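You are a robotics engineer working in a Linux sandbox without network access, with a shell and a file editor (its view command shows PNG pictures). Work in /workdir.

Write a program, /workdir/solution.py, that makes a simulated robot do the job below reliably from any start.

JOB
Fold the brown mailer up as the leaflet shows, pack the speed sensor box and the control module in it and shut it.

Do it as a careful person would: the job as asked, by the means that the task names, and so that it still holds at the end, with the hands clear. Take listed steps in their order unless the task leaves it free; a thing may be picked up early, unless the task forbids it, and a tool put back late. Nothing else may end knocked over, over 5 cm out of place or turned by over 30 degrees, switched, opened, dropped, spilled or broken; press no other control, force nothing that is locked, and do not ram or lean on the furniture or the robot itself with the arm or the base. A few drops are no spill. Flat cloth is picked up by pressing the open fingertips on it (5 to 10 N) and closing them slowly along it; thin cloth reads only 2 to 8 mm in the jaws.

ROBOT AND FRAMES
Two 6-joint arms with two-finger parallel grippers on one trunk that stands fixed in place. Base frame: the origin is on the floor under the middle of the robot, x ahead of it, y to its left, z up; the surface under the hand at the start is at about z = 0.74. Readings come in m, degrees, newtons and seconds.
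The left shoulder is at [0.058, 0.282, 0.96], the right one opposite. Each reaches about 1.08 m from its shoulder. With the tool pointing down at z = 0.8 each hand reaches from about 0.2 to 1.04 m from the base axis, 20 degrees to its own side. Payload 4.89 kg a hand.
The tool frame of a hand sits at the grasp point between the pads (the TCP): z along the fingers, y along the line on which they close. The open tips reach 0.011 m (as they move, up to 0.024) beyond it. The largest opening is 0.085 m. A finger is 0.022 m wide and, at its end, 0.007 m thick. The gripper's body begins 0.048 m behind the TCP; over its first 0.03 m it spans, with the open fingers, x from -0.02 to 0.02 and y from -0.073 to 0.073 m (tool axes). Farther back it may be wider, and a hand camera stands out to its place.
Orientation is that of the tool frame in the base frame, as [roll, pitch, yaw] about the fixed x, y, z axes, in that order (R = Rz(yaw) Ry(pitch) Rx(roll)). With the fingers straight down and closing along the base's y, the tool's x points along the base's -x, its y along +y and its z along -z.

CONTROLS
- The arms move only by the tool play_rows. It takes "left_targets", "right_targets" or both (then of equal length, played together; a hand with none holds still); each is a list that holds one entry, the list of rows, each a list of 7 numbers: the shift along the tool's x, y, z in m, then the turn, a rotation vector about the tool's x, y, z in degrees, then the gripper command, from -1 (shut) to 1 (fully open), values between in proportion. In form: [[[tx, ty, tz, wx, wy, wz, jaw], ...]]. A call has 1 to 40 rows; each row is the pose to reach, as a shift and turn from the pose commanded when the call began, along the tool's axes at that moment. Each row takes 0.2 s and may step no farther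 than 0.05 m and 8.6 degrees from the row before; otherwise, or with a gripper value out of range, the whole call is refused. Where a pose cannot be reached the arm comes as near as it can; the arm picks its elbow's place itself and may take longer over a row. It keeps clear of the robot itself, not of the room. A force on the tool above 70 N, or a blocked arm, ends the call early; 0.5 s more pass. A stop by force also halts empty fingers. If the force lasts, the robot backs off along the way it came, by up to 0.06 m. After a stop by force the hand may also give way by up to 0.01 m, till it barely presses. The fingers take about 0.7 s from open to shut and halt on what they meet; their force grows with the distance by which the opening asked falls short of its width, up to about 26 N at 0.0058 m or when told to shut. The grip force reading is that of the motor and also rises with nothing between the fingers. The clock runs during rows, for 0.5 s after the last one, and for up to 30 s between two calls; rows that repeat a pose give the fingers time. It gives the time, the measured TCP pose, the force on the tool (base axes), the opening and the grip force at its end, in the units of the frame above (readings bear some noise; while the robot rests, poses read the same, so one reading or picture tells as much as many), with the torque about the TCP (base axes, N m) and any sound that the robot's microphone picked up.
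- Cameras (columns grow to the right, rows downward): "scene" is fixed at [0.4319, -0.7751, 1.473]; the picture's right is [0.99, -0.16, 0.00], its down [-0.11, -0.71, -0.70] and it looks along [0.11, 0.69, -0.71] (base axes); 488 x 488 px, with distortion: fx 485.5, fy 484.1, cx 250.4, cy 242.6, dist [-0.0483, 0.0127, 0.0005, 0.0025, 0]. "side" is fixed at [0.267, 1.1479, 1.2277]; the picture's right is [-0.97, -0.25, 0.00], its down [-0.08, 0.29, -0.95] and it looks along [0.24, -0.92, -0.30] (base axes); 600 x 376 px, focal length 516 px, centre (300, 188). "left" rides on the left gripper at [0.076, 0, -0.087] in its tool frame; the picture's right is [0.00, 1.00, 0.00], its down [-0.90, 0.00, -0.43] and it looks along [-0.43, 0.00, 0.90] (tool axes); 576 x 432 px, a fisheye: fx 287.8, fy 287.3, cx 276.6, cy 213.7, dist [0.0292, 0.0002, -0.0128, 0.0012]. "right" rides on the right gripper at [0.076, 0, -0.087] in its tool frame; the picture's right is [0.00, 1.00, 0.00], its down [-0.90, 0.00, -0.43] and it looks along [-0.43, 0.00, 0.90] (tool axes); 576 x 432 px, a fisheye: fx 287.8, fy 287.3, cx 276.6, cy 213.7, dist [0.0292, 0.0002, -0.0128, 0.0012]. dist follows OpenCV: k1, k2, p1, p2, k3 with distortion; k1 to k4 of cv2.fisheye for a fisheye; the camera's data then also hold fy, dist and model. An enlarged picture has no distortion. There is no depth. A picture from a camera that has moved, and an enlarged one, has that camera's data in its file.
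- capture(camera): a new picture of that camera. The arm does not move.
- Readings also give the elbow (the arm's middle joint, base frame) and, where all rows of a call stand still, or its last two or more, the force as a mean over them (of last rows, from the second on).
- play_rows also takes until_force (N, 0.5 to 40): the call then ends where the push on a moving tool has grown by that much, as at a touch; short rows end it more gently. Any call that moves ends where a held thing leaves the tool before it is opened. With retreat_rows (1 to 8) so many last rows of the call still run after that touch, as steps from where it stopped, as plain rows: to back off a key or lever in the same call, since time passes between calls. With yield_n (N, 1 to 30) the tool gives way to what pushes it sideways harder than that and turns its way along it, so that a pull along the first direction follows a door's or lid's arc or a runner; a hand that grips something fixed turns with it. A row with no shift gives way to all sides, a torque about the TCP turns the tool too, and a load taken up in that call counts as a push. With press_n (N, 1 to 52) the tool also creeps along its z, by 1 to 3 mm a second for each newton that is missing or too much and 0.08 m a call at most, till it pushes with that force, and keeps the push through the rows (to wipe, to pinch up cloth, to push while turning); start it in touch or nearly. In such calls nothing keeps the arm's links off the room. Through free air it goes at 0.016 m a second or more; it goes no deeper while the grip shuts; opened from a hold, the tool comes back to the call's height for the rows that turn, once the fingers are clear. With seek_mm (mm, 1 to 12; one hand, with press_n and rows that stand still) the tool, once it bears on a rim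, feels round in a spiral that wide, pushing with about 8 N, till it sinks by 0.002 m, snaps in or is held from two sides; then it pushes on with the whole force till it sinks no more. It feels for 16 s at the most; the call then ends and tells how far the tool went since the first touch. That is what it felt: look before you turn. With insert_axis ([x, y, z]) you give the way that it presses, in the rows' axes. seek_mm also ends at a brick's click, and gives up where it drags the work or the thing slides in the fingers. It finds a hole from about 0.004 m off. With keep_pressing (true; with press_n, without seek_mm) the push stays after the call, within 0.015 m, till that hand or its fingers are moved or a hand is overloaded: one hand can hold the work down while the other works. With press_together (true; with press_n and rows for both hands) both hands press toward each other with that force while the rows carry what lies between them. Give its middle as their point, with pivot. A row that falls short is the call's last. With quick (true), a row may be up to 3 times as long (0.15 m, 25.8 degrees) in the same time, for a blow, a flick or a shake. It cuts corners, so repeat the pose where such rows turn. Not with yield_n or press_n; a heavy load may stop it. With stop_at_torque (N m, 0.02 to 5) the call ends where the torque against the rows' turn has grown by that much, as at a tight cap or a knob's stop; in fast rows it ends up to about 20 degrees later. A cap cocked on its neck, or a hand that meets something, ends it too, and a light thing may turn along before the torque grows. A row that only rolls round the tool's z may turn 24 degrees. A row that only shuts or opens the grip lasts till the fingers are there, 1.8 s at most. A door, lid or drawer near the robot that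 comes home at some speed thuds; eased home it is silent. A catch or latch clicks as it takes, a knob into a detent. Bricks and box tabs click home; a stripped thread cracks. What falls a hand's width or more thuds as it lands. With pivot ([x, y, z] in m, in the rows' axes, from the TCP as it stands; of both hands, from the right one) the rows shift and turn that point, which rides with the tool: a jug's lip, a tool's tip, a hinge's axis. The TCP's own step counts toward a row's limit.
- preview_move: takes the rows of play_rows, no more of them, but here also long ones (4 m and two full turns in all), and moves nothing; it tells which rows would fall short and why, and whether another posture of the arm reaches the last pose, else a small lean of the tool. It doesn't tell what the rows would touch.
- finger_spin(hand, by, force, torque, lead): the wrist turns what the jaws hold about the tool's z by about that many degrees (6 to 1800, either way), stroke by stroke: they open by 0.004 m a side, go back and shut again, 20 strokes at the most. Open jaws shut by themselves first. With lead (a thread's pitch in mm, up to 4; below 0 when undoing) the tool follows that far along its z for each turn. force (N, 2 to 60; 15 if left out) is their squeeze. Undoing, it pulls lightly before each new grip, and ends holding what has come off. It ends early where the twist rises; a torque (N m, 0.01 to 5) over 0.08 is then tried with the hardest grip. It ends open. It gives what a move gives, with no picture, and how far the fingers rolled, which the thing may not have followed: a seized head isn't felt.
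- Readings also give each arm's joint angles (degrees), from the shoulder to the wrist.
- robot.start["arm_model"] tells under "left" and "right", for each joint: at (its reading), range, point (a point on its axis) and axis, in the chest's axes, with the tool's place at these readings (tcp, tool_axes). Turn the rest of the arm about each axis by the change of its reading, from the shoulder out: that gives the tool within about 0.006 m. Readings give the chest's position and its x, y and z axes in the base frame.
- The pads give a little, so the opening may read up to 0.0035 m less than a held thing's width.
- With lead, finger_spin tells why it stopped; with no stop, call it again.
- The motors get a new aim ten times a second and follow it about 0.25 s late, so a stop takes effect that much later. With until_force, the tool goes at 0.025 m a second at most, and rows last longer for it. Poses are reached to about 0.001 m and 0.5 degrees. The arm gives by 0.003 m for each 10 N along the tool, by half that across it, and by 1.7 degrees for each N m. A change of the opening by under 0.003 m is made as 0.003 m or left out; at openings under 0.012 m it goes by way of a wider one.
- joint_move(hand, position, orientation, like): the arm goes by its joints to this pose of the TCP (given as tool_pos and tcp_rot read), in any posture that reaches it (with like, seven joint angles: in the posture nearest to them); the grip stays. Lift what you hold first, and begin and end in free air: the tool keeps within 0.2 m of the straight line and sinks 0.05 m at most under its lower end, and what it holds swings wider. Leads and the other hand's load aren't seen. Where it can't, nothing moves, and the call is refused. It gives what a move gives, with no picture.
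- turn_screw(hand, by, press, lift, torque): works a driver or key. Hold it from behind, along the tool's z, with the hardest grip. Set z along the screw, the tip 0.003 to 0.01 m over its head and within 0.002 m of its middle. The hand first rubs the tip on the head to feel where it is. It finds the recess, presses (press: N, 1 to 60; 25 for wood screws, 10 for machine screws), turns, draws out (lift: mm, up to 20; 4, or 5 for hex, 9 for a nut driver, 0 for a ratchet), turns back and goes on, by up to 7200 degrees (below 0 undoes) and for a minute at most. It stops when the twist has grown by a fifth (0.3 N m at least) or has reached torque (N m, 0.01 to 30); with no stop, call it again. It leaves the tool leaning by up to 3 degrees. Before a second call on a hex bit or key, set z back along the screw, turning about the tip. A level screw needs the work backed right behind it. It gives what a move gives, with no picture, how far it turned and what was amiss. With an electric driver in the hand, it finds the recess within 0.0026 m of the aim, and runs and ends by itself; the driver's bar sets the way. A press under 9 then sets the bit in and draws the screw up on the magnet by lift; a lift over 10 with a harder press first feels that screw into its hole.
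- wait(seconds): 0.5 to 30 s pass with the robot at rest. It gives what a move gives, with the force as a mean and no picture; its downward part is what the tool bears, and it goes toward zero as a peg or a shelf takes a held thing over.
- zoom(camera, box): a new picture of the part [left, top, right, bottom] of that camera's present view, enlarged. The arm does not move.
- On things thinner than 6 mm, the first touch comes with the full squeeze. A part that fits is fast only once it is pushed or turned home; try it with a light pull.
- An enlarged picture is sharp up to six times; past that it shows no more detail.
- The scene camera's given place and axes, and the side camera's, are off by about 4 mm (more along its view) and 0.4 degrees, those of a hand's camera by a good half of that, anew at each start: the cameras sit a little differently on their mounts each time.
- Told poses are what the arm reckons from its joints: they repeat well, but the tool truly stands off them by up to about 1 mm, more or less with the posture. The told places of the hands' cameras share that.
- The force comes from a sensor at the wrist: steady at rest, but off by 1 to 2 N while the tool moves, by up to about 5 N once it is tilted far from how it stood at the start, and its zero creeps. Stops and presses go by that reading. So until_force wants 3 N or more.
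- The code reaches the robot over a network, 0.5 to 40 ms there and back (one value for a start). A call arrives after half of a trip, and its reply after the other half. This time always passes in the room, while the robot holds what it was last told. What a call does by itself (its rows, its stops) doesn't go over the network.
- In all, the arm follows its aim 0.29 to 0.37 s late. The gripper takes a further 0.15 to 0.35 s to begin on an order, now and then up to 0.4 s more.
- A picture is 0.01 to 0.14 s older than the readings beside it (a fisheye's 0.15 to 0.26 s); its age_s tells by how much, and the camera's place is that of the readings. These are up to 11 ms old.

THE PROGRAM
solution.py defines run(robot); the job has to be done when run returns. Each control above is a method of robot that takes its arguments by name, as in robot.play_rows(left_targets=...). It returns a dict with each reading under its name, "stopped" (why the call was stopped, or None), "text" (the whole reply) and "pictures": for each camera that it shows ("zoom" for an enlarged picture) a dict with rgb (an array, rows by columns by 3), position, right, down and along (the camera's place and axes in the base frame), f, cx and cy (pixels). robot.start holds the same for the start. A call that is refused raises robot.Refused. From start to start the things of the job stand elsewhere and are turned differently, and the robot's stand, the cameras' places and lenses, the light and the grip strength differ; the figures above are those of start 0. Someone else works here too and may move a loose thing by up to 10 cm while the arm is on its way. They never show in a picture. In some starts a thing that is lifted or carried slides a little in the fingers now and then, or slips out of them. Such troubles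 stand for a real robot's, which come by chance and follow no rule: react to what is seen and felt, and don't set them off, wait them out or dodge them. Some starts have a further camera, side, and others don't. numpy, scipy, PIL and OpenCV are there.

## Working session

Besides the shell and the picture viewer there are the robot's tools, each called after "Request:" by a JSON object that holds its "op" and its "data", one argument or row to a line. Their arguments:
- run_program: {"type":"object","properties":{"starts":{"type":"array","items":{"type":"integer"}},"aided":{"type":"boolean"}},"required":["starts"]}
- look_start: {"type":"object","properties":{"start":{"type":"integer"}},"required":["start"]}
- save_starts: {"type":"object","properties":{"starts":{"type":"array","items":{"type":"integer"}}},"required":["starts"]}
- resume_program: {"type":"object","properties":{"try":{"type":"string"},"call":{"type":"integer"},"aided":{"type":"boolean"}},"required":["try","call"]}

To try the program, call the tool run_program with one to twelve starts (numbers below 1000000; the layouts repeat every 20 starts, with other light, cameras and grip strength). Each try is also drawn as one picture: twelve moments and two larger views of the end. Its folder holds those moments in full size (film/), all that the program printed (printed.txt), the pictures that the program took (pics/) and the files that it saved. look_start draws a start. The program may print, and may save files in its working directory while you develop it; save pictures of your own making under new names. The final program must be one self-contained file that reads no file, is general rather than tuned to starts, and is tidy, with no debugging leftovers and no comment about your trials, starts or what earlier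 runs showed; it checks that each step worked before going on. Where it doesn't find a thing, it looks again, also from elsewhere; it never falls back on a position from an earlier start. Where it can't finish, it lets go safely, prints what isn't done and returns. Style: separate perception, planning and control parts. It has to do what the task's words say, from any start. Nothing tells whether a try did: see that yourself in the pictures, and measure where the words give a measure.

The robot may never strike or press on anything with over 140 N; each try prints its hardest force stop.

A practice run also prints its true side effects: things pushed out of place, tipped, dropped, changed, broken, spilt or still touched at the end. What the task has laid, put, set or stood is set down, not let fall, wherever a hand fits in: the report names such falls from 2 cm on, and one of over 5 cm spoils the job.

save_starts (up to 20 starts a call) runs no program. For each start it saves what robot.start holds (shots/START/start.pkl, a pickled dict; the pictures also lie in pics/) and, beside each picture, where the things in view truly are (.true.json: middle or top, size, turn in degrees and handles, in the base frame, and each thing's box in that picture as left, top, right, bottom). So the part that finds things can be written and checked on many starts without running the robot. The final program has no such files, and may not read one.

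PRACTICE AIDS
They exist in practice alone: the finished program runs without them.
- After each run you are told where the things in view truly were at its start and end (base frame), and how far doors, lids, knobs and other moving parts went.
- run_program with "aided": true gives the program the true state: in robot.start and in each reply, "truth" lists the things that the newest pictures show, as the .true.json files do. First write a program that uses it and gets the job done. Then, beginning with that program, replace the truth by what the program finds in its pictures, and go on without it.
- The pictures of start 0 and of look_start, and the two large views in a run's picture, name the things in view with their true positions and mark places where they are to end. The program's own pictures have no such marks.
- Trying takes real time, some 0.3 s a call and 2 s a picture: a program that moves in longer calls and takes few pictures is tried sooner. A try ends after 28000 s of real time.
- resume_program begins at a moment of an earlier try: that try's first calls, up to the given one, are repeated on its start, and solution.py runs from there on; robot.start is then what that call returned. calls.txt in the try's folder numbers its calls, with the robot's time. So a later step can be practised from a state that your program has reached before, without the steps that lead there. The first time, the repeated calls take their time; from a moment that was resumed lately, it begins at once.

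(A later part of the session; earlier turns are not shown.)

Request:
{"op": "run_program", "data": {
  "starts": [70,71,72,73,74,75,76,77,78,79]
}}

```text
start 70: the program ran to its end; ended at 840 s after 403 calls; force stops 0; side effects: none; picture: runs/086_start70/film.png
truly, at the start (base frame, m): brown mailer middle [0.49, -0.031, 0.741], turned -115.0 degrees; speed sensor box middle [0.45, 0.228, 0.749], turned -75.0 degrees; brown mailer inside top [0.493, -0.032, 0.743], turned -115.0 degrees; control module middle [0.402, -0.289, 0.749], turned -38.0 degrees; brown mailer left inner wall middle [0.568, 0.136, 0.741], turned to -0.0 degrees (shut 90.0, open 0.0); brown mailer left wall top middle [0.554, 0.107, 0.741], turned to -0.0 degrees (shut 90.0, open 0.0); brown mailer left front ear middle [0.463, 0.101, 0.741], turned to -0.0 degrees (shut 90.0, open 0.0); brown mailer left outer wall middle [0.54, 0.077, 0.741], turned to -0.0 degrees (shut 90.0, open 0.0); brown mailer right lid wing middle [0.593, -0.189, 0.741], turned to 0.0 degrees (shut 90.0, open 0.0); brown mailer left back ear middle [0.608, 0.032, 0.741], turned to 0.0 degrees (shut 90.0, open 0.0); brown mailer right back ear middle [0.516, -0.162, 0.741], turned to 0.0 degrees (shut 90.0, open 0.0); brown mailer front wall middle [0.416, 0.004, 0.741], turned to 0.0 degrees (shut 90.0, open 0.0); brown mailer right inner wall middle [0.411, -0.197, 0.741], turned to -0.0 degrees (shut 90.0, open 0.0); brown mailer right wall top middle [0.425, -0.168, 0.741], turned to -0.0 degrees (shut 90.0, open 0.0); brown mailer tuck flap middle [0.704, -0.132, 0.741], turned to -0.0 degrees (shut 90.0, open 0.0); brown mailer left lid wing middle [0.678, -0.01, 0.741],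 turned to 0.0 degrees (shut 90.0, open 0.0)
truly, at the end (base frame, m): brown mailer middle [0.448, 0.006, 0.741], turned -95.0 degrees; speed sensor box middle [0.444, 0.006, 0.752], turned -94.0 degrees; brown mailer inside top [0.452, 0.006, 0.743], turned -95.0 degrees; control module middle [0.444, 0.017, 0.77], turned 87.0 degrees; brown mailer left wall top middle [0.455, 0.091, 0.801], turned to 93.4 degrees (shut 90.0, open 0.0); brown mailer right wall top middle [0.441, -0.078, 0.801], turned to 93.0 degrees (shut 90.0, open 0.0); brown mailer left back ear middle [0.483, 0.089, 0.77], turned to 89.5 degrees (shut 90.0, open 0.0); brown mailer left outer wall middle [0.455, 0.095, 0.772], turned to 89.6 degrees (shut 90.0, open 0.0); brown mailer left lid wing middle [0.456, 0.082, 0.777], turned to 93.1 degrees (shut 90.0, open 0.0); brown mailer left inner wall middle [0.455, 0.088, 0.772], turned to 85.9 degrees (shut 90.0, open 0.0); brown mailer right back ear middle [0.469, -0.081, 0.77], turned to 89.5 degrees (shut 90.0, open 0.0); brown mailer right outer wall middle [0.44, -0.082, 0.772], turned to 89.6 degrees (shut 90.0, open 0.0); brown mailer right lid wing middle [0.443, -0.07, 0.777], turned to 91.0 degrees (shut 90.0, open 0.0); brown mailer left front ear middle [0.426, 0.094, 0.77], turned to 89.4 degrees (shut 90.0, open 0.0); brown mailer right inner wall middle [0.441, -0.075, 0.772], turned to 86.3 degrees (shut 90.0, open 0.0); brown mailer right front ear middle [0.411, -0.076, 0.77], turned to 89.4 degrees (shut 90.0, open 0.0)
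truly, parts that move: brown mailer left inner wall turns from 90 (shut) to 0 (open) degrees: -0 at the start, -0.1 to 136.2 on the way, 85.9 at the end; brown mailer left wall top turns from 90 (shut) to 0 (open) degrees: -0 at the start, -0 to 94.9 on the way, 93.4 at the end; brown mailer left front ear turns from 90 (shut) to 0 (open) degrees: -0 at the start, -63.6 to 158.2 on the way, 89.4 at the end; brown mailer left outer wall turns from 90 (shut) to 0 (open) degrees: -0 at the start, -0.1 to 90.5 on the way, 89.6 at the end; brown mailer right lid wing turns from 90 (shut) to 0 (open) degrees: 0 at the start, 0 to 172 on the way, 91 at the end; brown mailer left back ear turns from 90 (shut) to 0 (open) degrees: 0 at the start, -50 to 154.3 on the way, 89.5 at the end; brown mailer right back ear turns from 90 (shut) to 0 (open) degrees: 0 at the start, -50 to 154.7 on the way, 89.5 at the end; brown mailer front wall turns from 90 (shut) to 0 (open) degrees: 0 at the start, 0 to 156.8 on the way, 89.2 at the end
Trouble while trying to pack the control module: the fingers met something beside the control module.
The mailer is folded, packed and shut.

start 71: the program ran to its end; ended at 825 s after 394 calls; force stops 0; side effects: none; picture: runs/086_start71/film.png
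truly, at the start (base frame, m): brown mailer middle [0.4, 0.029, 0.741], turned 143.0 degrees; speed sensor box middle [0.449, 0.4, 0.749], turned 177.0 degrees; brown mailer inside top [0.398, 0.026, 0.743], turned 143.0 degrees; control module middle [0.39, -0.314, 0.749], turned -175.0 degrees; brown mailer left inner wall middle [0.548, -0.081, 0.741], turned to -0.0 degrees (shut 90.0, open 0.0); brown mailer left back ear middle [0.439, -0.099, 0.741], turned to 0.0 degrees (shut 90.0, open 0.0); brown mailer left wall top middle [0.522, -0.062, 0.741], turned to -0.0 degrees (shut 90.0, open 0.0); brown mailer left lid wing middle [0.383, -0.16, 0.741], turned to 0.0 degrees (shut 90.0, open 0.0); brown mailer left outer wall middle [0.495, -0.042, 0.741], turned to -0.0 degrees (shut 90.0, open 0.0); leaflet middle [0.808, 0.071, 0.873], turned -77.0 degrees; brown mailer left front ear middle [0.534, 0.029, 0.741], turned to -0.0 degrees (shut 90.0, open 0.0); brown mailer back wall middle [0.352, -0.036, 0.741], turned to -0.0 degrees (shut 90.0, open 0.0); brown mailer lid middle [0.304, -0.1, 0.741], turned to -0.0 degrees (shut 90.0, open 0.0); brown mailer tuck flap middle [0.258, -0.162, 0.741], turned to -0.0 degrees (shut 90.0, open 0.0); brown mailer front wall middle [0.449, 0.094, 0.741], turned to 0.0 degrees (shut 90.0, open 0.0); brown mailer right lid wing middle [0.225, -0.041, 0.741], turned to 0.0 degrees (shut 90.0, open 0.0)
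truly, at the end (base frame, m): brown mailer middle [0.449, -0.003, 0.741], turned -89.0 degrees; speed sensor box middle [0.445, -0.005, 0.752], turned 91.0 degrees; brown mailer inside top [0.453, -0.003, 0.743], turned -89.0 degrees; control module middle [0.444, -0.01, 0.77], turned -89.0 degrees; brown mailer right wall top middle [0.45, -0.088, 0.802], turned to 83.7 degrees (shut 90.0, open 0.0); brown mailer left wall top middle [0.448, 0.082, 0.802], turned to 83.2 degrees (shut 90.0, open 0.0); brown mailer right back ear middle [0.478, -0.088, 0.77], turned to 89.5 degrees (shut 90.0, open 0.0); brown mailer left back ear middle [0.477, 0.083, 0.77], turned to 89.5 degrees (shut 90.0, open 0.0); brown mailer right outer wall middle [0.45, -0.091, 0.772], turned to 89.6 degrees (shut 90.0, open 0.0); brown mailer right lid wing middle [0.451, -0.079, 0.777], turned to 91.5 degrees (shut 90.0, open 0.0); brown mailer right inner wall middle [0.45, -0.084, 0.773], turned to 95.5 degrees (shut 90.0, open 0.0); brown mailer left outer wall middle [0.448, 0.086, 0.772], turned to 89.6 degrees (shut 90.0, open 0.0); brown mailer left lid wing middle [0.45, 0.073, 0.777], turned to 92.8 degrees (shut 90.0, open 0.0); brown mailer left inner wall middle [0.448, 0.079, 0.773], turned to 96.0 degrees (shut 90.0, open 0.0); brown mailer right front ear middle [0.421, -0.088, 0.77], turned to 89.4 degrees (shut 90.0, open 0.0); brown mailer left front ear middle [0.419, 0.082, 0.77], turned to 89.4 degrees (shut 90.0, open 0.0)
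truly, parts that move: brown mailer left inner wall turns from 90 (shut) to 0 (open) degrees: -0 at the start, -0.1 to 136.5 on the way, 96 at the end; brown mailer left back ear turns from 90 (shut) to 0 (open) degrees: 0 at the start, -53.7 to 156.4 on the way, 89.5 at the end; brown mailer left wall top turns from 90 (shut) to 0 (open) degrees: -0 at the start, -0 to 84.6 on the way, 83.2 at the end; brown mailer left lid wing turns from 90 (shut) to 0 (open) degrees: 0 at the start, -0.1 to 172 on the way, 92.8 at the end; brown mailer left outer wall turns from 90 (shut) to 0 (open) degrees: -0 at the start, -0.1 to 90.5 on the way, 89.6 at the end; brown mailer left front ear turns from 90 (shut) to 0 (open) degrees: -0 at the start, -62.9 to 159.6 on the way, 89.4 at the end; brown mailer back wall turns from 90 (shut) to 0 (open) degrees: -0 at the start, -0 to 156 on the way, 91.2 at the end; brown mailer lid turns from 90 (shut) to 0 (open) degrees: -0 at the start, -80 to 91.4 on the way, 91.4 at the end
The mailer is folded, packed and shut.

start 72: the program ran to its end; ended at 862 s after 407 calls; force stops 0; side effects: none; picture: runs/086_start72/film.png
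truly, at the start (base frame, m): brown mailer middle [0.504, 0.015, 0.741], turned 37.0 degrees; speed sensor box middle [0.523, 0.305, 0.749], turned -62.0 degrees; brown mailer inside top [0.501, 0.018, 0.743], turned 37.0 degrees; control module middle [0.434, -0.23, 0.749], turned 99.0 degrees; brown mailer left front ear middle [0.467, -0.114, 0.741], turned to -0.0 degrees (shut 90.0, open 0.0); brown mailer front wall middle [0.553, -0.049, 0.741], turned to 0.0 degrees (shut 90.0, open 0.0); brown mailer right inner wall middle [0.65, 0.127, 0.741], turned to -0.0 degrees (shut 90.0, open 0.0); brown mailer right back ear middle [0.54, 0.144, 0.741], turned to 0.0 degrees (shut 90.0, open 0.0); brown mailer left outer wall middle [0.41, -0.057, 0.741], turned to -0.0 degrees (shut 90.0, open 0.0); brown mailer right wall top middle [0.624, 0.107, 0.741], turned to -0.0 degrees (shut 90.0, open 0.0); brown mailer left wall top middle [0.383, -0.077, 0.741], turned to -0.0 degrees (shut 90.0, open 0.0); brown mailer right lid wing middle [0.484, 0.203, 0.741], turned to 0.0 degrees (shut 90.0, open 0.0); brown mailer right outer wall middle [0.598, 0.087, 0.741], turned to -0.0 degrees (shut 90.0, open 0.0); brown mailer left inner wall middle [0.357, -0.097, 0.741], turned to -0.0 degrees (shut 90.0, open 0.0); brown mailer right front ear middle [0.638, 0.017, 0.741], turned to -0.0 degrees (shut 90.0, open 0.0); brown mailer left back ear middle [0.37, 0.013, 0.741], turned to 0.0 degrees (shut 90.0, open 0.0)
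truly, at the end (base frame, m): brown mailer middle [0.451, 0.01, 0.741], turned -95.0 degrees; speed sensor box middle [0.447, 0.008, 0.752], turned -95.0 degrees; brown mailer inside top [0.455, 0.01, 0.743], turned -95.0 degrees; control module middle [0.449, 0.019, 0.77], turned 85.0 degrees; brown mailer left wall top middle [0.459, 0.095, 0.801], turned to 93.3 degrees (shut 90.0, open 0.0); brown mailer right wall top middle [0.444, -0.074, 0.801], turned to 93.2 degrees (shut 90.0, open 0.0); brown mailer left back ear middle [0.487, 0.093, 0.77], turned to 89.5 degrees (shut 90.0, open 0.0); brown mailer left outer wall middle [0.459, 0.099, 0.772], turned to 89.6 degrees (shut 90.0, open 0.0); brown mailer left lid wing middle [0.459, 0.086, 0.777], turned to 93.9 degrees (shut 90.0, open 0.0); brown mailer left inner wall middle [0.459, 0.092, 0.772], turned to 86.1 degrees (shut 90.0, open 0.0); brown mailer right back ear middle [0.472, -0.077, 0.77], turned to 89.5 degrees (shut 90.0, open 0.0); brown mailer left front ear middle [0.43, 0.098, 0.77], turned to 89.4 degrees (shut 90.0, open 0.0); brown mailer right lid wing middle [0.446, -0.066, 0.777], turned to 89.9 degrees (shut 90.0, open 0.0); brown mailer right outer wall middle [0.444, -0.078, 0.772], turned to 89.6 degrees (shut 90.0, open 0.0); brown mailer right inner wall middle [0.444, -0.071, 0.772], turned to 86.1 degrees (shut 90.0, open 0.0); brown mailer lid middle [0.452, 0.01, 0.799], turned to 91.4 degrees (shut 90.0, open 0.0)
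truly, parts that move: brown mailer left front ear turns from 90 (shut) to 0 (open) degrees: -0 at the start, -65.9 to 161.3 on the way, 89.4 at the end; brown mailer front wall turns from 90 (shut) to 0 (open) degrees: 0 at the start, 0 to 157.5 on the way, 89.2 at the end; brown mailer right inner wall turns from 90 (shut) to 0 (open) degrees: -0 at the start, -0.1 to 138.8 on the way, 86.1 at the end; brown mailer right back ear turns from 90 (shut) to 0 (open) degrees: 0 at the start, -51 to 153.2 on the way, 89.5 at the end; brown mailer left outer wall turns from 90 (shut) to 0 (open) degrees: -0 at the start, -0.1 to 90.5 on the way, 89.6 at the end; brown mailer right wall top turns from 90 (shut) to 0 (open) degrees: -0 at the start, -0 to 94.7 on the way, 93.2 at the end; brown mailer left wall top turns from 90 (shut) to 0 (open) degrees: -0 at the start, -0 to 94.9 on the way, 93.3 at the end; brown mailer right lid wing turns from 90 (shut) to 0 (open) degrees: 0 at the start, 0 to 172 on the way, 89.9 at the end
Trouble while trying to pack the control module: the control module is not in the fingers.
The mailer is folded, packed and shut.

start 73: the program ran to its end; ended at 798 s after 385 calls; force stops 0; side effects: none; picture: runs/086_start73/film.png
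truly, at the start (base frame, m): brown mailer middle [0.589, 0.038, 0.741], turned -163.0 degrees; speed sensor box middle [0.514, 0.411, 0.749], turned -72.0 degrees; brown mailer inside top [0.591, 0.034, 0.743], turned -163.0 degrees; control module middle [0.567, -0.241, 0.749], turned -47.0 degrees; brown mailer tuck flap middle [0.659, -0.189, 0.741], turned to -0.0 degrees (shut 90.0, open 0.0); brown mailer front wall middle [0.566, 0.115, 0.741], turned to 0.0 degrees (shut 90.0, open 0.0); brown mailer lid middle [0.637, -0.117, 0.741], turned to -0.0 degrees (shut 90.0, open 0.0); brown mailer right lid wing middle [0.542, -0.146, 0.741], turned to 0.0 degrees (shut 90.0, open 0.0); brown mailer left front ear middle [0.669, 0.146, 0.741], turned to -0.0 degrees (shut 90.0, open 0.0); brown mailer back wall middle [0.613, -0.04, 0.741], turned to -0.0 degrees (shut 90.0, open 0.0); brown mailer right front ear middle [0.463, 0.083, 0.741], turned to -0.0 degrees (shut 90.0, open 0.0); brown mailer left lid wing middle [0.731, -0.088, 0.741], turned to 0.0 degrees (shut 90.0, open 0.0); brown mailer right back ear middle [0.51, -0.07, 0.741], turned to 0.0 degrees (shut 90.0, open 0.0); brown mailer left outer wall middle [0.703, 0.073, 0.741], turned to -0.0 degrees (shut 90.0, open 0.0); brown mailer left back ear middle [0.716, -0.007, 0.741], turned to 0.0 degrees (shut 90.0, open 0.0); brown mailer left wall top middle [0.735, 0.082, 0.741], turned to -0.0 degrees (shut 90.0, open 0.0)
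truly, at the end (base frame, m): brown mailer middle [0.494, 0.001, 0.741], turned -90.0 degrees; speed sensor box middle [0.49, 0.001, 0.752], turned -90.0 degrees; brown mailer inside top [0.498, 0.001, 0.743], turned -90.0 degrees; control module middle [0.488, -0.006, 0.77], turned -90.0 degrees; brown mailer left wall top middle [0.495, 0.086, 0.801], turned to 93.0 degrees (shut 90.0, open 0.0); brown mailer right wall top middle [0.494, -0.085, 0.801], turned to 93.0 degrees (shut 90.0, open 0.0); brown mailer left back ear middle [0.523, 0.086, 0.77], turned to 89.5 degrees (shut 90.0, open 0.0); brown mailer right back ear middle [0.522, -0.085, 0.77], turned to 89.5 degrees (shut 90.0, open 0.0); brown mailer left outer wall middle [0.495, 0.089, 0.772], turned to 89.6 degrees (shut 90.0, open 0.0); brown mailer left lid wing middle [0.496, 0.077, 0.777], turned to 92.7 degrees (shut 90.0, open 0.0); brown mailer right outer wall middle [0.494, -0.088, 0.772], turned to 89.6 degrees (shut 90.0, open 0.0); brown mailer right lid wing middle [0.495, -0.076, 0.777], turned to 91.9 degrees (shut 90.0, open 0.0); brown mailer left inner wall middle [0.495, 0.082, 0.772], turned to 86.3 degrees (shut 90.0, open 0.0); brown mailer right inner wall middle [0.494, -0.081, 0.772], turned to 86.3 degrees (shut 90.0, open 0.0); brown mailer left front ear middle [0.465, 0.086, 0.77], turned to 89.4 degrees (shut 90.0, open 0.0); brown mailer right front ear middle [0.464, -0.084, 0.77], turned to 89.4 degrees (shut 90.0, open 0.0)
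truly, parts that move: brown mailer tuck flap turns from 90 (shut) to 0 (open) degrees: -0 at the start, -0 to 88.2 on the way, 88.2 at the end; brown mailer front wall turns from 90 (shut) to 0 (open) degrees: 0 at the start, 0 to 156.6 on the way, 89.2 at the end; brown mailer lid turns from 90 (shut) to 0 (open) degrees: -0 at the start, -80.2 to 91.4 on the way, 91.4 at the end; brown mailer right lid wing turns from 90 (shut) to 0 (open) degrees: 0 at the start, 0 to 172 on the way, 91.9 at the end; brown mailer left front ear turns from 90 (shut) to 0 (open) degrees: -0 at the start, -62.9 to 158.9 on the way, 89.4 at the end; brown mailer back wall turns from 90 (shut) to 0 (open) degrees: -0 at the start, -0 to 155.6 on the way, 91.2 at the end; brown mailer right front ear turns from 90 (shut) to 0 (open) degrees: -0 at the start, -62.9 to 160.8 on the way, 89.4 at the end; brown mailer left lid wing turns from 90 (shut) to 0 (open) degrees: 0 at the start, 0 to 172 on the way, 92.7 at the end
The mailer is folded, packed and shut.

start 74: the program ran to its end; ended at 869 s after 403 calls; force stops 0; side effects: none; picture: runs/086_start74/film.png
truly, at the start (base frame, m): brown mailer middle [0.483, -0.047, 0.741], turned 1.0 degrees; speed sensor box middle [0.44, 0.324, 0.749], turned 142.0 degrees; brown mailer inside top [0.483, -0.043, 0.743], turned 1.0 degrees; control module middle [0.497, -0.255, 0.749], turned 48.0 degrees; brown mailer right front ear middle [0.592, -0.126, 0.741], turned to -0.0 degrees (shut 90.0, open 0.0); brown mailer front wall middle [0.484, -0.129, 0.741], turned to 0.0 degrees (shut 90.0, open 0.0); brown mailer right outer wall middle [0.602, -0.045, 0.741], turned to -0.0 degrees (shut 90.0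, open 0.0); brown mailer right wall top middle [0.635, -0.045, 0.741], turned to -0.0 degrees (shut 90.0, open 0.0); brown mailer right inner wall middle [0.667, -0.044, 0.741], turned to -0.0 degrees (shut 90.0, open 0.0); brown mailer right lid wing middle [0.579, 0.116, 0.741], turned to 0.0 degrees (shut 90.0, open 0.0); brown mailer tuck flap middle [0.479, 0.19, 0.741], turned to -0.0 degrees (shut 90.0, open 0.0); brown mailer left front ear middle [0.377, -0.129, 0.741], turned to -0.0 degrees (shut 90.0, open 0.0); brown mailer right back ear middle [0.589, 0.034, 0.741], turned to 0.0 degrees (shut 90.0, open 0.0); leaflet middle [0.919, -0.092, 0.873], turned -92.0 degrees; brown mailer lid middle [0.48, 0.114, 0.741], turned to -0.0 degrees (shut 90.0, open 0.0); brown mailer back wall middle [0.482, 0.034, 0.741], turned to -0.0 degrees (shut 90.0, open 0.0)
truly, at the end (base frame, m): brown mailer middle [0.453, 0.005, 0.741], turned -91.0 degrees; speed sensor box middle [0.447, 0.003, 0.752], turned 91.0 degrees; brown mailer inside top [0.457, 0.005, 0.743], turned -91.0 degrees; control module middle [0.444, 0.01, 0.77], turned 92.0 degrees; brown mailer left wall top middle [0.454, 0.091, 0.802], turned to 90.3 degrees (shut 90.0, open 0.0); brown mailer right wall top middle [0.451, -0.08, 0.801], turned to 92.5 degrees (shut 90.0, open 0.0); brown mailer left back ear middle [0.483, 0.09, 0.77], turned to 89.5 degrees (shut 90.0, open 0.0); brown mailer right back ear middle [0.479, -0.08, 0.77], turned to 89.5 degrees (shut 90.0, open 0.0); brown mailer left outer wall middle [0.454, 0.094, 0.772], turned to 89.5 degrees (shut 90.0, open 0.0); brown mailer left lid wing middle [0.455, 0.082, 0.777], turned to 91.9 degrees (shut 90.0, open 0.0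); brown mailer left inner wall middle [0.454, 0.087, 0.772], turned to 89.0 degrees (shut 90.0, open 0.0); brown mailer right outer wall middle [0.451, -0.083, 0.772], turned to 89.5 degrees (shut 90.0, open 0.0); brown mailer right lid wing middle [0.452, -0.071, 0.777], turned to 91.2 degrees (shut 90.0, open 0.0); brown mailer right inner wall middle [0.451, -0.076, 0.772], turned to 86.9 degrees (shut 90.0, open 0.0); brown mailer left front ear middle [0.425, 0.091, 0.77], turned to 89.4 degrees (shut 90.0, open 0.0); brown mailer right front ear middle [0.422, -0.079, 0.77], turned to 89.4 degrees (shut 90.0, open 0.0)
truly, parts that move: brown mailer right front ear turns from 90 (shut) to 0 (open) degrees: -0 at the start, -67.7 to 157.7 on the way, 89.4 at the end; brown mailer front wall turns from 90 (shut) to 0 (open) degrees: 0 at the start, 0 to 158.2 on the way, 89.2 at the end; brown mailer right outer wall turns from 90 (shut) to 0 (open) degrees: -0 at the start, -0 to 90.5 on the way, 89.5 at the end; brown mailer right wall top turns from 90 (shut) to 0 (open) degrees: -0 at the start, -0 to 93.9 on the way, 92.5 at the end; brown mailer right inner wall turns from 90 (shut) to 0 (open) degrees: -0 at the start, -0.1 to 138.2 on the way, 86.9 at the end; brown mailer right lid wing turns from 90 (shut) to 0 (open) degrees: 0 at the start, 0 to 172 on the way, 91.2 at the end; brown mailer tuck flap turns from 90 (shut) to 0 (open) degrees: -0 at the start, -0 to 88.2 on the way, 88.2 at the end; brown mailer left front ear turns from 90 (shut) to 0 (open) degrees: -0 at the start, -67.7 to 157.4 on the way, 89.4 at the end
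Trouble while trying to lay the blank straight at the table's edge: the control module is not in the fingers.
The mailer is folded, packed and shut.

start 75: the program ran to its end; ended at 811 s after 379 calls; force stops 0; side effects: none; picture: runs/086_start75/film.png
truly, at the start (base frame, m): brown mailer middle [0.585, 0.058, 0.741], turned -135.0 degrees; speed sensor box middle [0.565, 0.294, 0.749], turned -162.0 degrees; brown mailer inside top [0.588, 0.055, 0.743], turned -135.0 degrees; control module middle [0.488, -0.354, 0.749], turned 166.0 degrees; brown mailer left inner wall middle [0.716, 0.187, 0.741], turned to -0.0 degrees (shut 90.0, open 0.0); brown mailer left wall top middle [0.693, 0.165, 0.741], turned to -0.0 degrees (shut 90.0, open 0.0); brown mailer left front ear middle [0.605, 0.19, 0.741], turned to -0.0 degrees (shut 90.0, open 0.0); brown mailer left outer wall middle [0.669, 0.141, 0.741], turned to -0.0 degrees (shut 90.0, open 0.0); brown mailer left back ear middle [0.718, 0.076, 0.741], turned to 0.0 degrees (shut 90.0, open 0.0); brown mailer right lid wing middle [0.628, -0.127, 0.741], turned to 0.0 degrees (shut 90.0, open 0.0); brown mailer front wall middle [0.528, 0.116, 0.741], turned to 0.0 degrees (shut 90.0, open 0.0); brown mailer tuck flap middle [0.752, -0.111, 0.741], turned to -0.0 degrees (shut 90.0, open 0.0); brown mailer right back ear middle [0.565, -0.075, 0.741], turned to 0.0 degrees (shut 90.0, open 0.0); brown mailer lid middle [0.698, -0.057, 0.741], turned to -0.0 degrees (shut 90.0, open 0.0); brown mailer left lid wing middle [0.769, 0.012, 0.741], turned to 0.0 degrees (shut 90.0, open 0.0); brown mailer back wall middle [0.642, 0.0, 0.741], turned to -0.0 degrees (shut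 90.0, open 0.0)
truly, at the end (base frame, m): brown mailer middle [0.448, 0.005, 0.741], turned -94.0 degrees; speed sensor box middle [0.444, 0.005, 0.752], turned 87.0 degrees; brown mailer inside top [0.452, 0.005, 0.743], turned -94.0 degrees; control module middle [0.442, 0.0, 0.77], turned -93.0 degrees; brown mailer left wall top middle [0.454, 0.09, 0.801], turned to 93.0 degrees (shut 90.0, open 0.0); brown mailer right wall top middle [0.441, -0.08, 0.801], turned to 93.1 degrees (shut 90.0, open 0.0); brown mailer left back ear middle [0.483, 0.088, 0.77], turned to 89.5 degrees (shut 90.0, open 0.0); brown mailer left outer wall middle [0.455, 0.094, 0.772], turned to 89.6 degrees (shut 90.0, open 0.0); brown mailer left lid wing middle [0.455, 0.081, 0.777], turned to 93.0 degrees (shut 90.0, open 0.0); brown mailer right back ear middle [0.47, -0.082, 0.77], turned to 89.5 degrees (shut 90.0, open 0.0); brown mailer left inner wall middle [0.454, 0.087, 0.772], turned to 86.3 degrees (shut 90.0, open 0.0); brown mailer right outer wall middle [0.441, -0.083, 0.772], turned to 89.6 degrees (shut 90.0, open 0.0); brown mailer right lid wing middle [0.443, -0.071, 0.777], turned to 91.5 degrees (shut 90.0, open 0.0); brown mailer right inner wall middle [0.442, -0.076, 0.772], turned to 86.3 degrees (shut 90.0, open 0.0); brown mailer left front ear middle [0.425, 0.092, 0.77], turned to 89.4 degrees (shut 90.0, open 0.0); brown mailer right front ear middle [0.412, -0.077, 0.77], turned to 89.4 degrees (shut 90.0, open 0.0)
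truly, parts that move: brown mailer left inner wall turns from 90 (shut) to 0 (open) degrees: -0 at the start, -0.1 to 137.3 on the way, 86.3 at the end; brown mailer left wall top turns from 90 (shut) to 0 (open) degrees: -0 at the start, -0 to 94.6 on the way, 93 at the end; brown mailer left front ear turns from 90 (shut) to 0 (open) degrees: -0 at the start, -61.7 to 157.6 on the way, 89.4 at the end; brown mailer left outer wall turns from 90 (shut) to 0 (open) degrees: -0 at the start, -0.1 to 90.5 on the way, 89.6 at the end; brown mailer left back ear turns from 90 (shut) to 0 (open) degrees: 0 at the start, -54.4 to 155.8 on the way, 89.5 at the end; brown mailer right lid wing turns from 90 (shut) to 0 (open) degrees: 0 at the start, 0 to 172 on the way, 91.5 at the end; brown mailer front wall turns from 90 (shut) to 0 (open) degrees: 0 at the start, 0 to 156.2 on the way, 89.2 at the end; brown mailer tuck flap turns from 90 (shut) to 0 (open) degrees: -0 at the start, -0 to 89.3 on the way, 88.2 at the end
The mailer is folded, packed and shut.

start 76: the program ran to its end; ended at 845 s after 404 calls; force stops 0; side effects: none; picture: runs/086_start76/film.png
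truly, at the start (base frame, m): brown mailer middle [0.574, -0.046, 0.741], turned 50.0 degrees; speed sensor box middle [0.57, 0.24, 0.749], turned 31.0 degrees; brown mailer inside top [0.571, -0.043, 0.743], turned 50.0 degrees; control module middle [0.63, -0.322, 0.749], turned 115.0 degrees; brown mailer right lid wing middle [0.514, 0.134, 0.741], turned to 0.0 degrees (shut 90.0, open 0.0); brown mailer right back ear middle [0.582, 0.088, 0.741], turned to 0.0 degrees (shut 90.0, open 0.0); brown mailer lid middle [0.451, 0.058, 0.741], turned to -0.0 degrees (shut 90.0, open 0.0); brown mailer tuck flap middle [0.392, 0.107, 0.741], turned to -0.0 degrees (shut 90.0, open 0.0); brown mailer back wall middle [0.512, 0.007, 0.741], turned to -0.0 degrees (shut 90.0, open 0.0); brown mailer right wall top middle [0.672, 0.071, 0.741], turned to -0.0 degrees (shut 90.0, open 0.0); brown mailer right outer wall middle [0.65, 0.045, 0.741], turned to -0.0 degrees (shut 90.0, open 0.0); brown mailer right inner wall middle [0.693, 0.095, 0.741], turned to -0.0 degrees (shut 90.0, open 0.0); brown mailer left front ear middle [0.567, -0.18, 0.741], turned to -0.0 degrees (shut 90.0, open 0.0); brown mailer left lid wing middle [0.387, -0.018, 0.741], turned to 0.0 degrees (shut 90.0, open 0.0); brown mailer right front ear middle [0.705, -0.015, 0.741], turned to -0.0 degrees (shut 90.0, open 0.0); brown mailer left back ear middle [0.444, -0.077, 0.741], turned to 0.0 degrees (shut 90.0, open 0.0)
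truly, at the end (base frame, m): brown mailer middle [0.455, 0.009, 0.741], turned -93.0 degrees; speed sensor box middle [0.452, 0.01, 0.752], turned -93.0 degrees; brown mailer inside top [0.459, 0.009, 0.743], turned -93.0 degrees; control module middle [0.452, 0.016, 0.77], turned 87.0 degrees; brown mailer left wall top middle [0.46, 0.095, 0.801], turned to 93.2 degrees (shut 90.0, open 0.0); brown mailer right wall top middle [0.451, -0.076, 0.801], turned to 93.2 degrees (shut 90.0, open 0.0); brown mailer left back ear middle [0.488, 0.093, 0.77], turned to 89.5 degrees (shut 90.0, open 0.0); brown mailer left outer wall middle [0.46, 0.098, 0.772], turned to 89.6 degrees (shut 90.0, open 0.0); brown mailer left lid wing middle [0.461, 0.086, 0.777], turned to 91.2 degrees (shut 90.0, open 0.0); brown mailer left inner wall middle [0.46, 0.091, 0.772], turned to 86.1 degrees (shut 90.0, open 0.0); brown mailer right back ear middle [0.479, -0.077, 0.77], turned to 89.5 degrees (shut 90.0, open 0.0); brown mailer right outer wall middle [0.451, -0.079, 0.772], turned to 89.6 degrees (shut 90.0, open 0.0); brown mailer right lid wing middle [0.452, -0.067, 0.777], turned to 92.6 degrees (shut 90.0, open 0.0); brown mailer left front ear middle [0.431, 0.096, 0.77], turned to 89.4 degrees (shut 90.0, open 0.0); brown mailer right inner wall middle [0.451, -0.072, 0.772], turned to 86.1 degrees (shut 90.0, open 0.0); brown mailer right front ear middle [0.421, -0.074, 0.77], turned to 89.4 degrees (shut 90.0, open 0.0)
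truly, parts that move: brown mailer right lid wing turns from 90 (shut) to 0 (open) degrees: 0 at the start, 0 to 172 on the way, 92.6 at the end; brown mailer right back ear turns from 90 (shut) to 0 (open) degrees: 0 at the start, -52.6 to 154.2 on the way, 89.5 at the end; brown mailer lid turns from 90 (shut) to 0 (open) degrees: -0 at the start, -79.7 to 91.4 on the way, 91.4 at the end; brown mailer tuck flap turns from 90 (shut) to 0 (open) degrees: -0 at the start, -0 to 88.8 on the way, 88.2 at the end; brown mailer back wall turns from 90 (shut) to 0 (open) degrees: -0 at the start, -0 to 155.8 on the way, 91.2 at the end; brown mailer right wall top turns from 90 (shut) to 0 (open) degrees: -0 at the start, -0 to 94.7 on the way, 93.2 at the end; brown mailer right outer wall turns from 90 (shut) to 0 (open) degrees: -0 at the start, -0 to 90.5 on the way, 89.6 at the end; brown mailer right inner wall turns from 90 (shut) to 0 (open) degrees: -0 at the start, -0.1 to 137.8 on the way, 86.1 at the end
The mailer is folded, packed and shut.

start 77: the program ran to its end; ended at 938 s after 433 calls; force stops 0; side effects: none; picture: runs/086_start77/film.png
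truly, at the start (base frame, m): brown mailer middle [0.665, 0.01, 0.741], turned 59.0 degrees; speed sensor box middle [0.668, 0.228, 0.749], turned -56.0 degrees; brown mailer inside top [0.662, 0.012, 0.743], turned 59.0 degrees; control module middle [0.639, -0.448, 0.749], turned 168.0 degrees; brown mailer right back ear middle [0.653, 0.143, 0.741], turned to 0.0 degrees (shut 90.0, open 0.0); brown mailer right lid wing middle [0.579, 0.178, 0.741], turned to 0.0 degrees (shut 90.0, open 0.0); brown mailer right wall top middle [0.744, 0.139, 0.741], turned to -0.0 degrees (shut 90.0, open 0.0); brown mailer right inner wall middle [0.761, 0.167, 0.741], turned to -0.0 degrees (shut 90.0, open 0.0); brown mailer right outer wall middle [0.727, 0.111, 0.741], turned to -0.0 degrees (shut 90.0, open 0.0); brown mailer back wall middle [0.595, 0.052, 0.741], turned to -0.0 degrees (shut 90.0, open 0.0); brown mailer lid middle [0.527, 0.093, 0.741], turned to -0.0 degrees (shut 90.0, open 0.0); brown mailer right front ear middle [0.789, 0.06, 0.741], turned to -0.0 degrees (shut 90.0, open 0.0); brown mailer tuck flap middle [0.462, 0.133, 0.741], turned to -0.0 degrees (shut 90.0, open 0.0); brown mailer left inner wall middle [0.569, -0.148, 0.741], turned to -0.0 degrees (shut 90.0, open 0.0); brown mailer left front ear middle [0.678, -0.124, 0.741], turned to -0.0 degrees (shut 90.0, open 0.0); brown mailer front wall middle [0.735, -0.033, 0.741], turned to 0.0 degrees (shut 90.0, open 0.0)
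truly, at the end (base frame, m): brown mailer middle [0.538, 0.007, 0.741], turned -94.0 degrees; speed sensor box middle [0.533, 0.005, 0.752], turned -92.0 degrees; brown mailer inside top [0.541, 0.006, 0.743], turned -94.0 degrees; control module middle [0.533, -0.002, 0.77], turned -93.0 degrees; brown mailer left wall top middle [0.543, 0.092, 0.801], turned to 92.2 degrees (shut 90.0, open 0.0); brown mailer right wall top middle [0.532, -0.078, 0.801], turned to 90.6 degrees (shut 90.0, open 0.0); brown mailer left back ear middle [0.572, 0.09, 0.77], turned to 89.5 degrees (shut 90.0, open 0.0); brown mailer left outer wall middle [0.544, 0.095, 0.772], turned to 89.5 degrees (shut 90.0, open 0.0); brown mailer left lid wing middle [0.544, 0.082, 0.777], turned to 93.0 degrees (shut 90.0, open 0.0); brown mailer right back ear middle [0.56, -0.08, 0.77], turned to 89.5 degrees (shut 90.0, open 0.0); brown mailer left inner wall middle [0.543, 0.088, 0.772], turned to 87.1 degrees (shut 90.0, open 0.0); brown mailer right outer wall middle [0.531, -0.082, 0.772], turned to 89.5 degrees (shut 90.0, open 0.0); brown mailer right lid wing middle [0.533, -0.07, 0.777], turned to 91.1 degrees (shut 90.0, open 0.0); brown mailer right inner wall middle [0.532, -0.074, 0.772], turned to 88.7 degrees (shut 90.0, open 0.0); brown mailer left front ear middle [0.514, 0.094, 0.77], turned to 89.4 degrees (shut 90.0, open 0.0); brown mailer right front ear middle [0.502, -0.076, 0.77], turned to 89.4 degrees (shut 90.0, open 0.0)
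truly, parts that move: brown mailer right back ear turns from 90 (shut) to 0 (open) degrees: 0 at the start, -50.9 to 156.8 on the way, 89.5 at the end; brown mailer right lid wing turns from 90 (shut) to 0 (open) degrees: 0 at the start, 0 to 172 on the way, 91.1 at the end; brown mailer right wall top turns from 90 (shut) to 0 (open) degrees: -0 at the start, -0 to 92 on the way, 90.6 at the end; brown mailer right inner wall turns from 90 (shut) to 0 (open) degrees: -0 at the start, -0.1 to 139 on the way, 88.7 at the end; brown mailer right outer wall turns from 90 (shut) to 0 (open) degrees: -0 at the start, -0 to 90.5 on the way, 89.5 at the end; brown mailer back wall turns from 90 (shut) to 0 (open) degrees: -0 at the start, -0 to 155.3 on the way, 91.2 at the end; brown mailer lid turns from 90 (shut) to 0 (open) degrees: -0 at the start, -79.2 to 91.5 on the way, 91.4 at the end; brown mailer right front ear turns from 90 (shut) to 0 (open) degrees: -0 at the start, -67.5 to 154.9 on the way, 89.4 at the end
Trouble while trying to pack the speed sensor box: it slipped from the fingers.
Trouble while trying to pack the control module: the fingers met something beside the control module.
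The mailer is folded, packed and shut.

start 78: the program ran to its end; ended at 834 s after 397 calls; force stops 0; side effects: none; picture: runs/086_start78/film.png
truly, at the start (base frame, m): brown mailer middle [0.6, 0.026, 0.741], turned 56.0 degrees; speed sensor box middle [0.706, 0.351, 0.749], turned -49.0 degrees; brown mailer inside top [0.597, 0.028, 0.743], turned 56.0 degrees; control module middle [0.483, -0.299, 0.749], turned 88.0 degrees; brown mailer left inner wall middle [0.497, -0.127, 0.741], turned to -0.0 degrees (shut 90.0, open 0.0); brown mailer left wall top middle [0.515, -0.1, 0.741], turned to -0.0 degrees (shut 90.0, open 0.0); brown mailer left front ear middle [0.607, -0.108, 0.741], turned to -0.0 degrees (shut 90.0, open 0.0); brown mailer left outer wall middle [0.534, -0.072, 0.741], turned to -0.0 degrees (shut 90.0, open 0.0); brown mailer left back ear middle [0.474, -0.018, 0.741], turned to 0.0 degrees (shut 90.0, open 0.0); brown mailer front wall middle [0.668, -0.019, 0.741], turned to 0.0 degrees (shut 90.0, open 0.0); brown mailer left lid wing middle [0.411, 0.034, 0.741], turned to 0.0 degrees (shut 90.0, open 0.0); brown mailer back wall middle [0.532, 0.072, 0.741], turned to -0.0 degrees (shut 90.0, open 0.0); brown mailer right inner wall middle [0.703, 0.179, 0.741], turned to -0.0 degrees (shut 90.0, open 0.0); brown mailer right wall top middle [0.685, 0.152, 0.741], turned to -0.0 degrees (shut 90.0, open 0.0); brown mailer right back ear middle [0.594, 0.16, 0.741], turned to 0.0 degrees (shut 90.0, open 0.0); brown mailer right lid wing middle [0.521, 0.198, 0.741], turned to 0.0 degrees (shut 90.0, open 0.0)
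truly, at the end (base frame, m): brown mailer middle [0.495, 0.001, 0.741], turned -89.0 degrees; speed sensor box middle [0.492, 0.001, 0.752], turned -88.0 degrees; brown mailer inside top [0.499, 0.001, 0.743], turned -89.0 degrees; control module middle [0.49, 0.009, 0.77], turned 91.0 degrees; brown mailer right wall top middle [0.497, -0.084, 0.801], turned to 93.0 degrees (shut 90.0, open 0.0); brown mailer left wall top middle [0.493, 0.087, 0.801], turned to 92.6 degrees (shut 90.0, open 0.0); brown mailer left back ear middle [0.522, 0.087, 0.77], turned to 89.5 degrees (shut 90.0, open 0.0); brown mailer right back ear middle [0.525, -0.083, 0.77], turned to 89.5 degrees (shut 90.0, open 0.0); brown mailer right outer wall middle [0.497, -0.087, 0.772], turned to 89.6 degrees (shut 90.0, open 0.0); brown mailer left outer wall middle [0.493, 0.09, 0.772], turned to 89.5 degrees (shut 90.0, open 0.0); brown mailer right lid wing middle [0.498, -0.075, 0.777], turned to 91.2 degrees (shut 90.0, open 0.0); brown mailer left lid wing middle [0.495, 0.077, 0.777], turned to 93.3 degrees (shut 90.0, open 0.0); brown mailer left inner wall middle [0.493, 0.083, 0.772], turned to 86.7 degrees (shut 90.0, open 0.0); brown mailer right inner wall middle [0.497, -0.08, 0.772], turned to 86.3 degrees (shut 90.0, open 0.0); brown mailer right front ear middle [0.467, -0.084, 0.77], turned to 89.4 degrees (shut 90.0, open 0.0); brown mailer left front ear middle [0.464, 0.086, 0.77], turned to 89.4 degrees (shut 90.0, open 0.0)
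truly, parts that move: brown mailer left inner wall turns from 90 (shut) to 0 (open) degrees: -0 at the start, -0.1 to 139.8 on the way, 86.7 at the end; brown mailer left wall top turns from 90 (shut) to 0 (open) degrees: -0 at the start, -0 to 94.6 on the way, 92.6 at the end; brown mailer left front ear turns from 90 (shut) to 0 (open) degrees: -0 at the start, -64.7 to 159.4 on the way, 89.4 at the end; brown mailer left outer wall turns from 90 (shut) to 0 (open) degrees: -0 at the start, -0.1 to 90.5 on the way, 89.5 at the end; brown mailer left back ear turns from 90 (shut) to 0 (open) degrees: 0 at the start, -55.5 to 155.7 on the way, 89.5 at the end; brown mailer front wall turns from 90 (shut) to 0 (open) degrees: 0 at the start, 0 to 157.2 on the way, 89.2 at the end; brown mailer left lid wing turns from 90 (shut) to 0 (open) degrees: 0 at the start, 0 to 172 on the way, 93.3 at the end; brown mailer back wall turns from 90 (shut) to 0 (open) degrees: -0 at the start, -0 to 156.5 on the way, 91.2 at the end
The mailer is folded, packed and shut.

start 79: the program ran to its end; ended at 837 s after 384 calls; force stops 0; side effects: none; picture: runs/086_start79/film.png
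truly, at the start (base frame, m): brown mailer middle [0.712, 0.092, 0.741], turned 36.0 degrees; speed sensor box middle [0.584, 0.477, 0.749], turned -84.0 degrees; brown mailer inside top [0.71, 0.095, 0.743], turned 36.0 degrees; control module middle [0.69, -0.211, 0.749], turned -147.0 degrees; brown mailer tuck flap middle [0.571, 0.283, 0.741], turned to -0.0 degrees (shut 90.0, open 0.0); brown mailer right lid wing middle [0.696, 0.281, 0.741], turned to 0.0 degrees (shut 90.0, open 0.0); brown mailer lid middle [0.616, 0.222, 0.741], turned to -0.0 degrees (shut 90.0, open 0.0); brown mailer left front ear middle [0.673, -0.036, 0.741], turned to -0.0 degrees (shut 90.0, open 0.0); brown mailer left inner wall middle [0.563, -0.017, 0.741], turned to -0.0 degrees (shut 90.0, open 0.0); brown mailer left wall top middle [0.59, 0.002, 0.741], turned to -0.0 degrees (shut 90.0, open 0.0); brown mailer right back ear middle [0.751, 0.22, 0.741], turned to 0.0 degrees (shut 90.0, open 0.0); brown mailer left outer wall middle [0.616, 0.022, 0.741], turned to -0.0 degrees (shut 90.0, open 0.0); brown mailer back wall middle [0.664, 0.158, 0.741], turned to -0.0 degrees (shut 90.0, open 0.0); brown mailer left lid wing middle [0.537, 0.163, 0.741], turned to 0.0 degrees (shut 90.0, open 0.0); brown mailer front wall middle [0.76, 0.026, 0.741], turned to 0.0 degrees (shut 90.0, open 0.0); brown mailer left back ear middle [0.578, 0.093, 0.741], turned to 0.0 degrees (shut 90.0, open 0.0)
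truly, at the end (base frame, m): brown mailer middle [0.541, 0.013, 0.741], turned -96.0 degrees; speed sensor box middle [0.537, 0.014, 0.752], turned -95.0 degrees; brown mailer inside top [0.545, 0.012, 0.743], turned -96.0 degrees; control module middle [0.534, 0.005, 0.77], turned -96.0 degrees; brown mailer left wall top middle [0.549, 0.098, 0.801], turned to 91.3 degrees (shut 90.0, open 0.0); brown mailer right wall top middle [0.533, -0.072, 0.801], turned to 92.5 degrees (shut 90.0, open 0.0); brown mailer left back ear middle [0.578, 0.095, 0.77], turned to 89.5 degrees (shut 90.0, open 0.0); brown mailer left outer wall middle [0.55, 0.101, 0.772], turned to 89.5 degrees (shut 90.0, open 0.0); brown mailer left lid wing middle [0.55, 0.088, 0.777], turned to 92.3 degrees (shut 90.0, open 0.0); brown mailer left inner wall middle [0.549, 0.094, 0.772], turned to 88.0 degrees (shut 90.0, open 0.0); brown mailer right back ear middle [0.561, -0.075, 0.77], turned to 89.5 degrees (shut 90.0, open 0.0); brown mailer left front ear middle [0.52, 0.1, 0.77], turned to 89.4 degrees (shut 90.0, open 0.0); brown mailer right outer wall middle [0.532, -0.075, 0.772], turned to 89.5 degrees (shut 90.0, open 0.0); brown mailer right lid wing middle [0.535, -0.063, 0.777], turned to 91.5 degrees (shut 90.0, open 0.0); brown mailer right inner wall middle [0.533, -0.068, 0.772], turned to 86.8 degrees (shut 90.0, open 0.0); brown mailer lid middle [0.541, 0.013, 0.799], turned to 91.4 degrees (shut 90.0, open 0.0)
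truly, parts that move: brown mailer tuck flap turns from 90 (shut) to 0 (open) degrees: -0 at the start, -0 to 88.6 on the way, 88.1 at the end; brown mailer right lid wing turns from 90 (shut) to 0 (open) degrees: 0 at the start, 0 to 172 on the way, 91.5 at the end; brown mailer lid turns from 90 (shut) to 0 (open) degrees: -0 at the start, -80.3 to 91.4 on the way, 91.4 at the end; brown mailer left front ear turns from 90 (shut) to 0 (open) degrees: -0 at the start, -62.3 to 160.5 on the way, 89.4 at the end; brown mailer left inner wall turns from 90 (shut) to 0 (open) degrees: -0 at the start, -0.1 to 137.3 on the way, 88 at the end; brown mailer left wall top turns from 90 (shut) to 0 (open) degrees: -0 at the start, -0 to 92.8 on the way, 91.3 at the end; brown mailer right back ear turns from 90 (shut) to 0 (open) degrees: 0 at the start, -53 to 152.9 on the way, 89.5 at the end; brown mailer left outer wall turns from 90 (shut) to 0 (open) degrees: -0 at the start, -0.1 to 90.4 on the way, 89.5 at the end
The mailer is folded, packed and shut.
```

```bash
cd /workdir && for s in 70 71 72 73 74 75 76 77 78 79; do cmp solution.py runs/086_start$s/solution.py && echo "$s same; $(tail -n +1 runs/086_start$s/printed.txt | wc -l) printed lines"; done; cmp solution.py dev/solution_v9.py; python3 - <<'EOF'
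import glob,cv2,numpy as np
rows=[]
for grp in (range(70,75),range(75,80)):
    for hand,cols in (('right',(150,420)),('left',(140,410))):
        tiles=[]
        for s in grp:
            f=sorted(glob.glob(f'runs/086_start{s}/pics/*_{hand}.png'))[-1]
            im=cv2.imread(f)[0:200,cols[0]:cols[1]]
            im=cv2.resize(im,None,fx=1.4,fy=1.4,interpolation=cv2.INTER_CUBIC)
            cv2.putText(im,f'{s} {hand}',(4,18),cv2.FONT_HERSHEY_SIMPLEX,0.6,(0,255,255),2)
            tiles.append(im)
        rows.append(np.hstack(tiles))
cv2.imwrite('v/end86.png',np.vstack(rows))
EOF
```

```text
70 same; 2 printed lines
71 same; 1 printed lines
72 same; 2 printed lines
73 same; 1 printed lines
74 same; 2 printed lines
75 same; 1 printed lines
76 same; 1 printed lines
77 same; 3 printed lines
78 same; 1 printed lines
79 same; 1 printed lines
```

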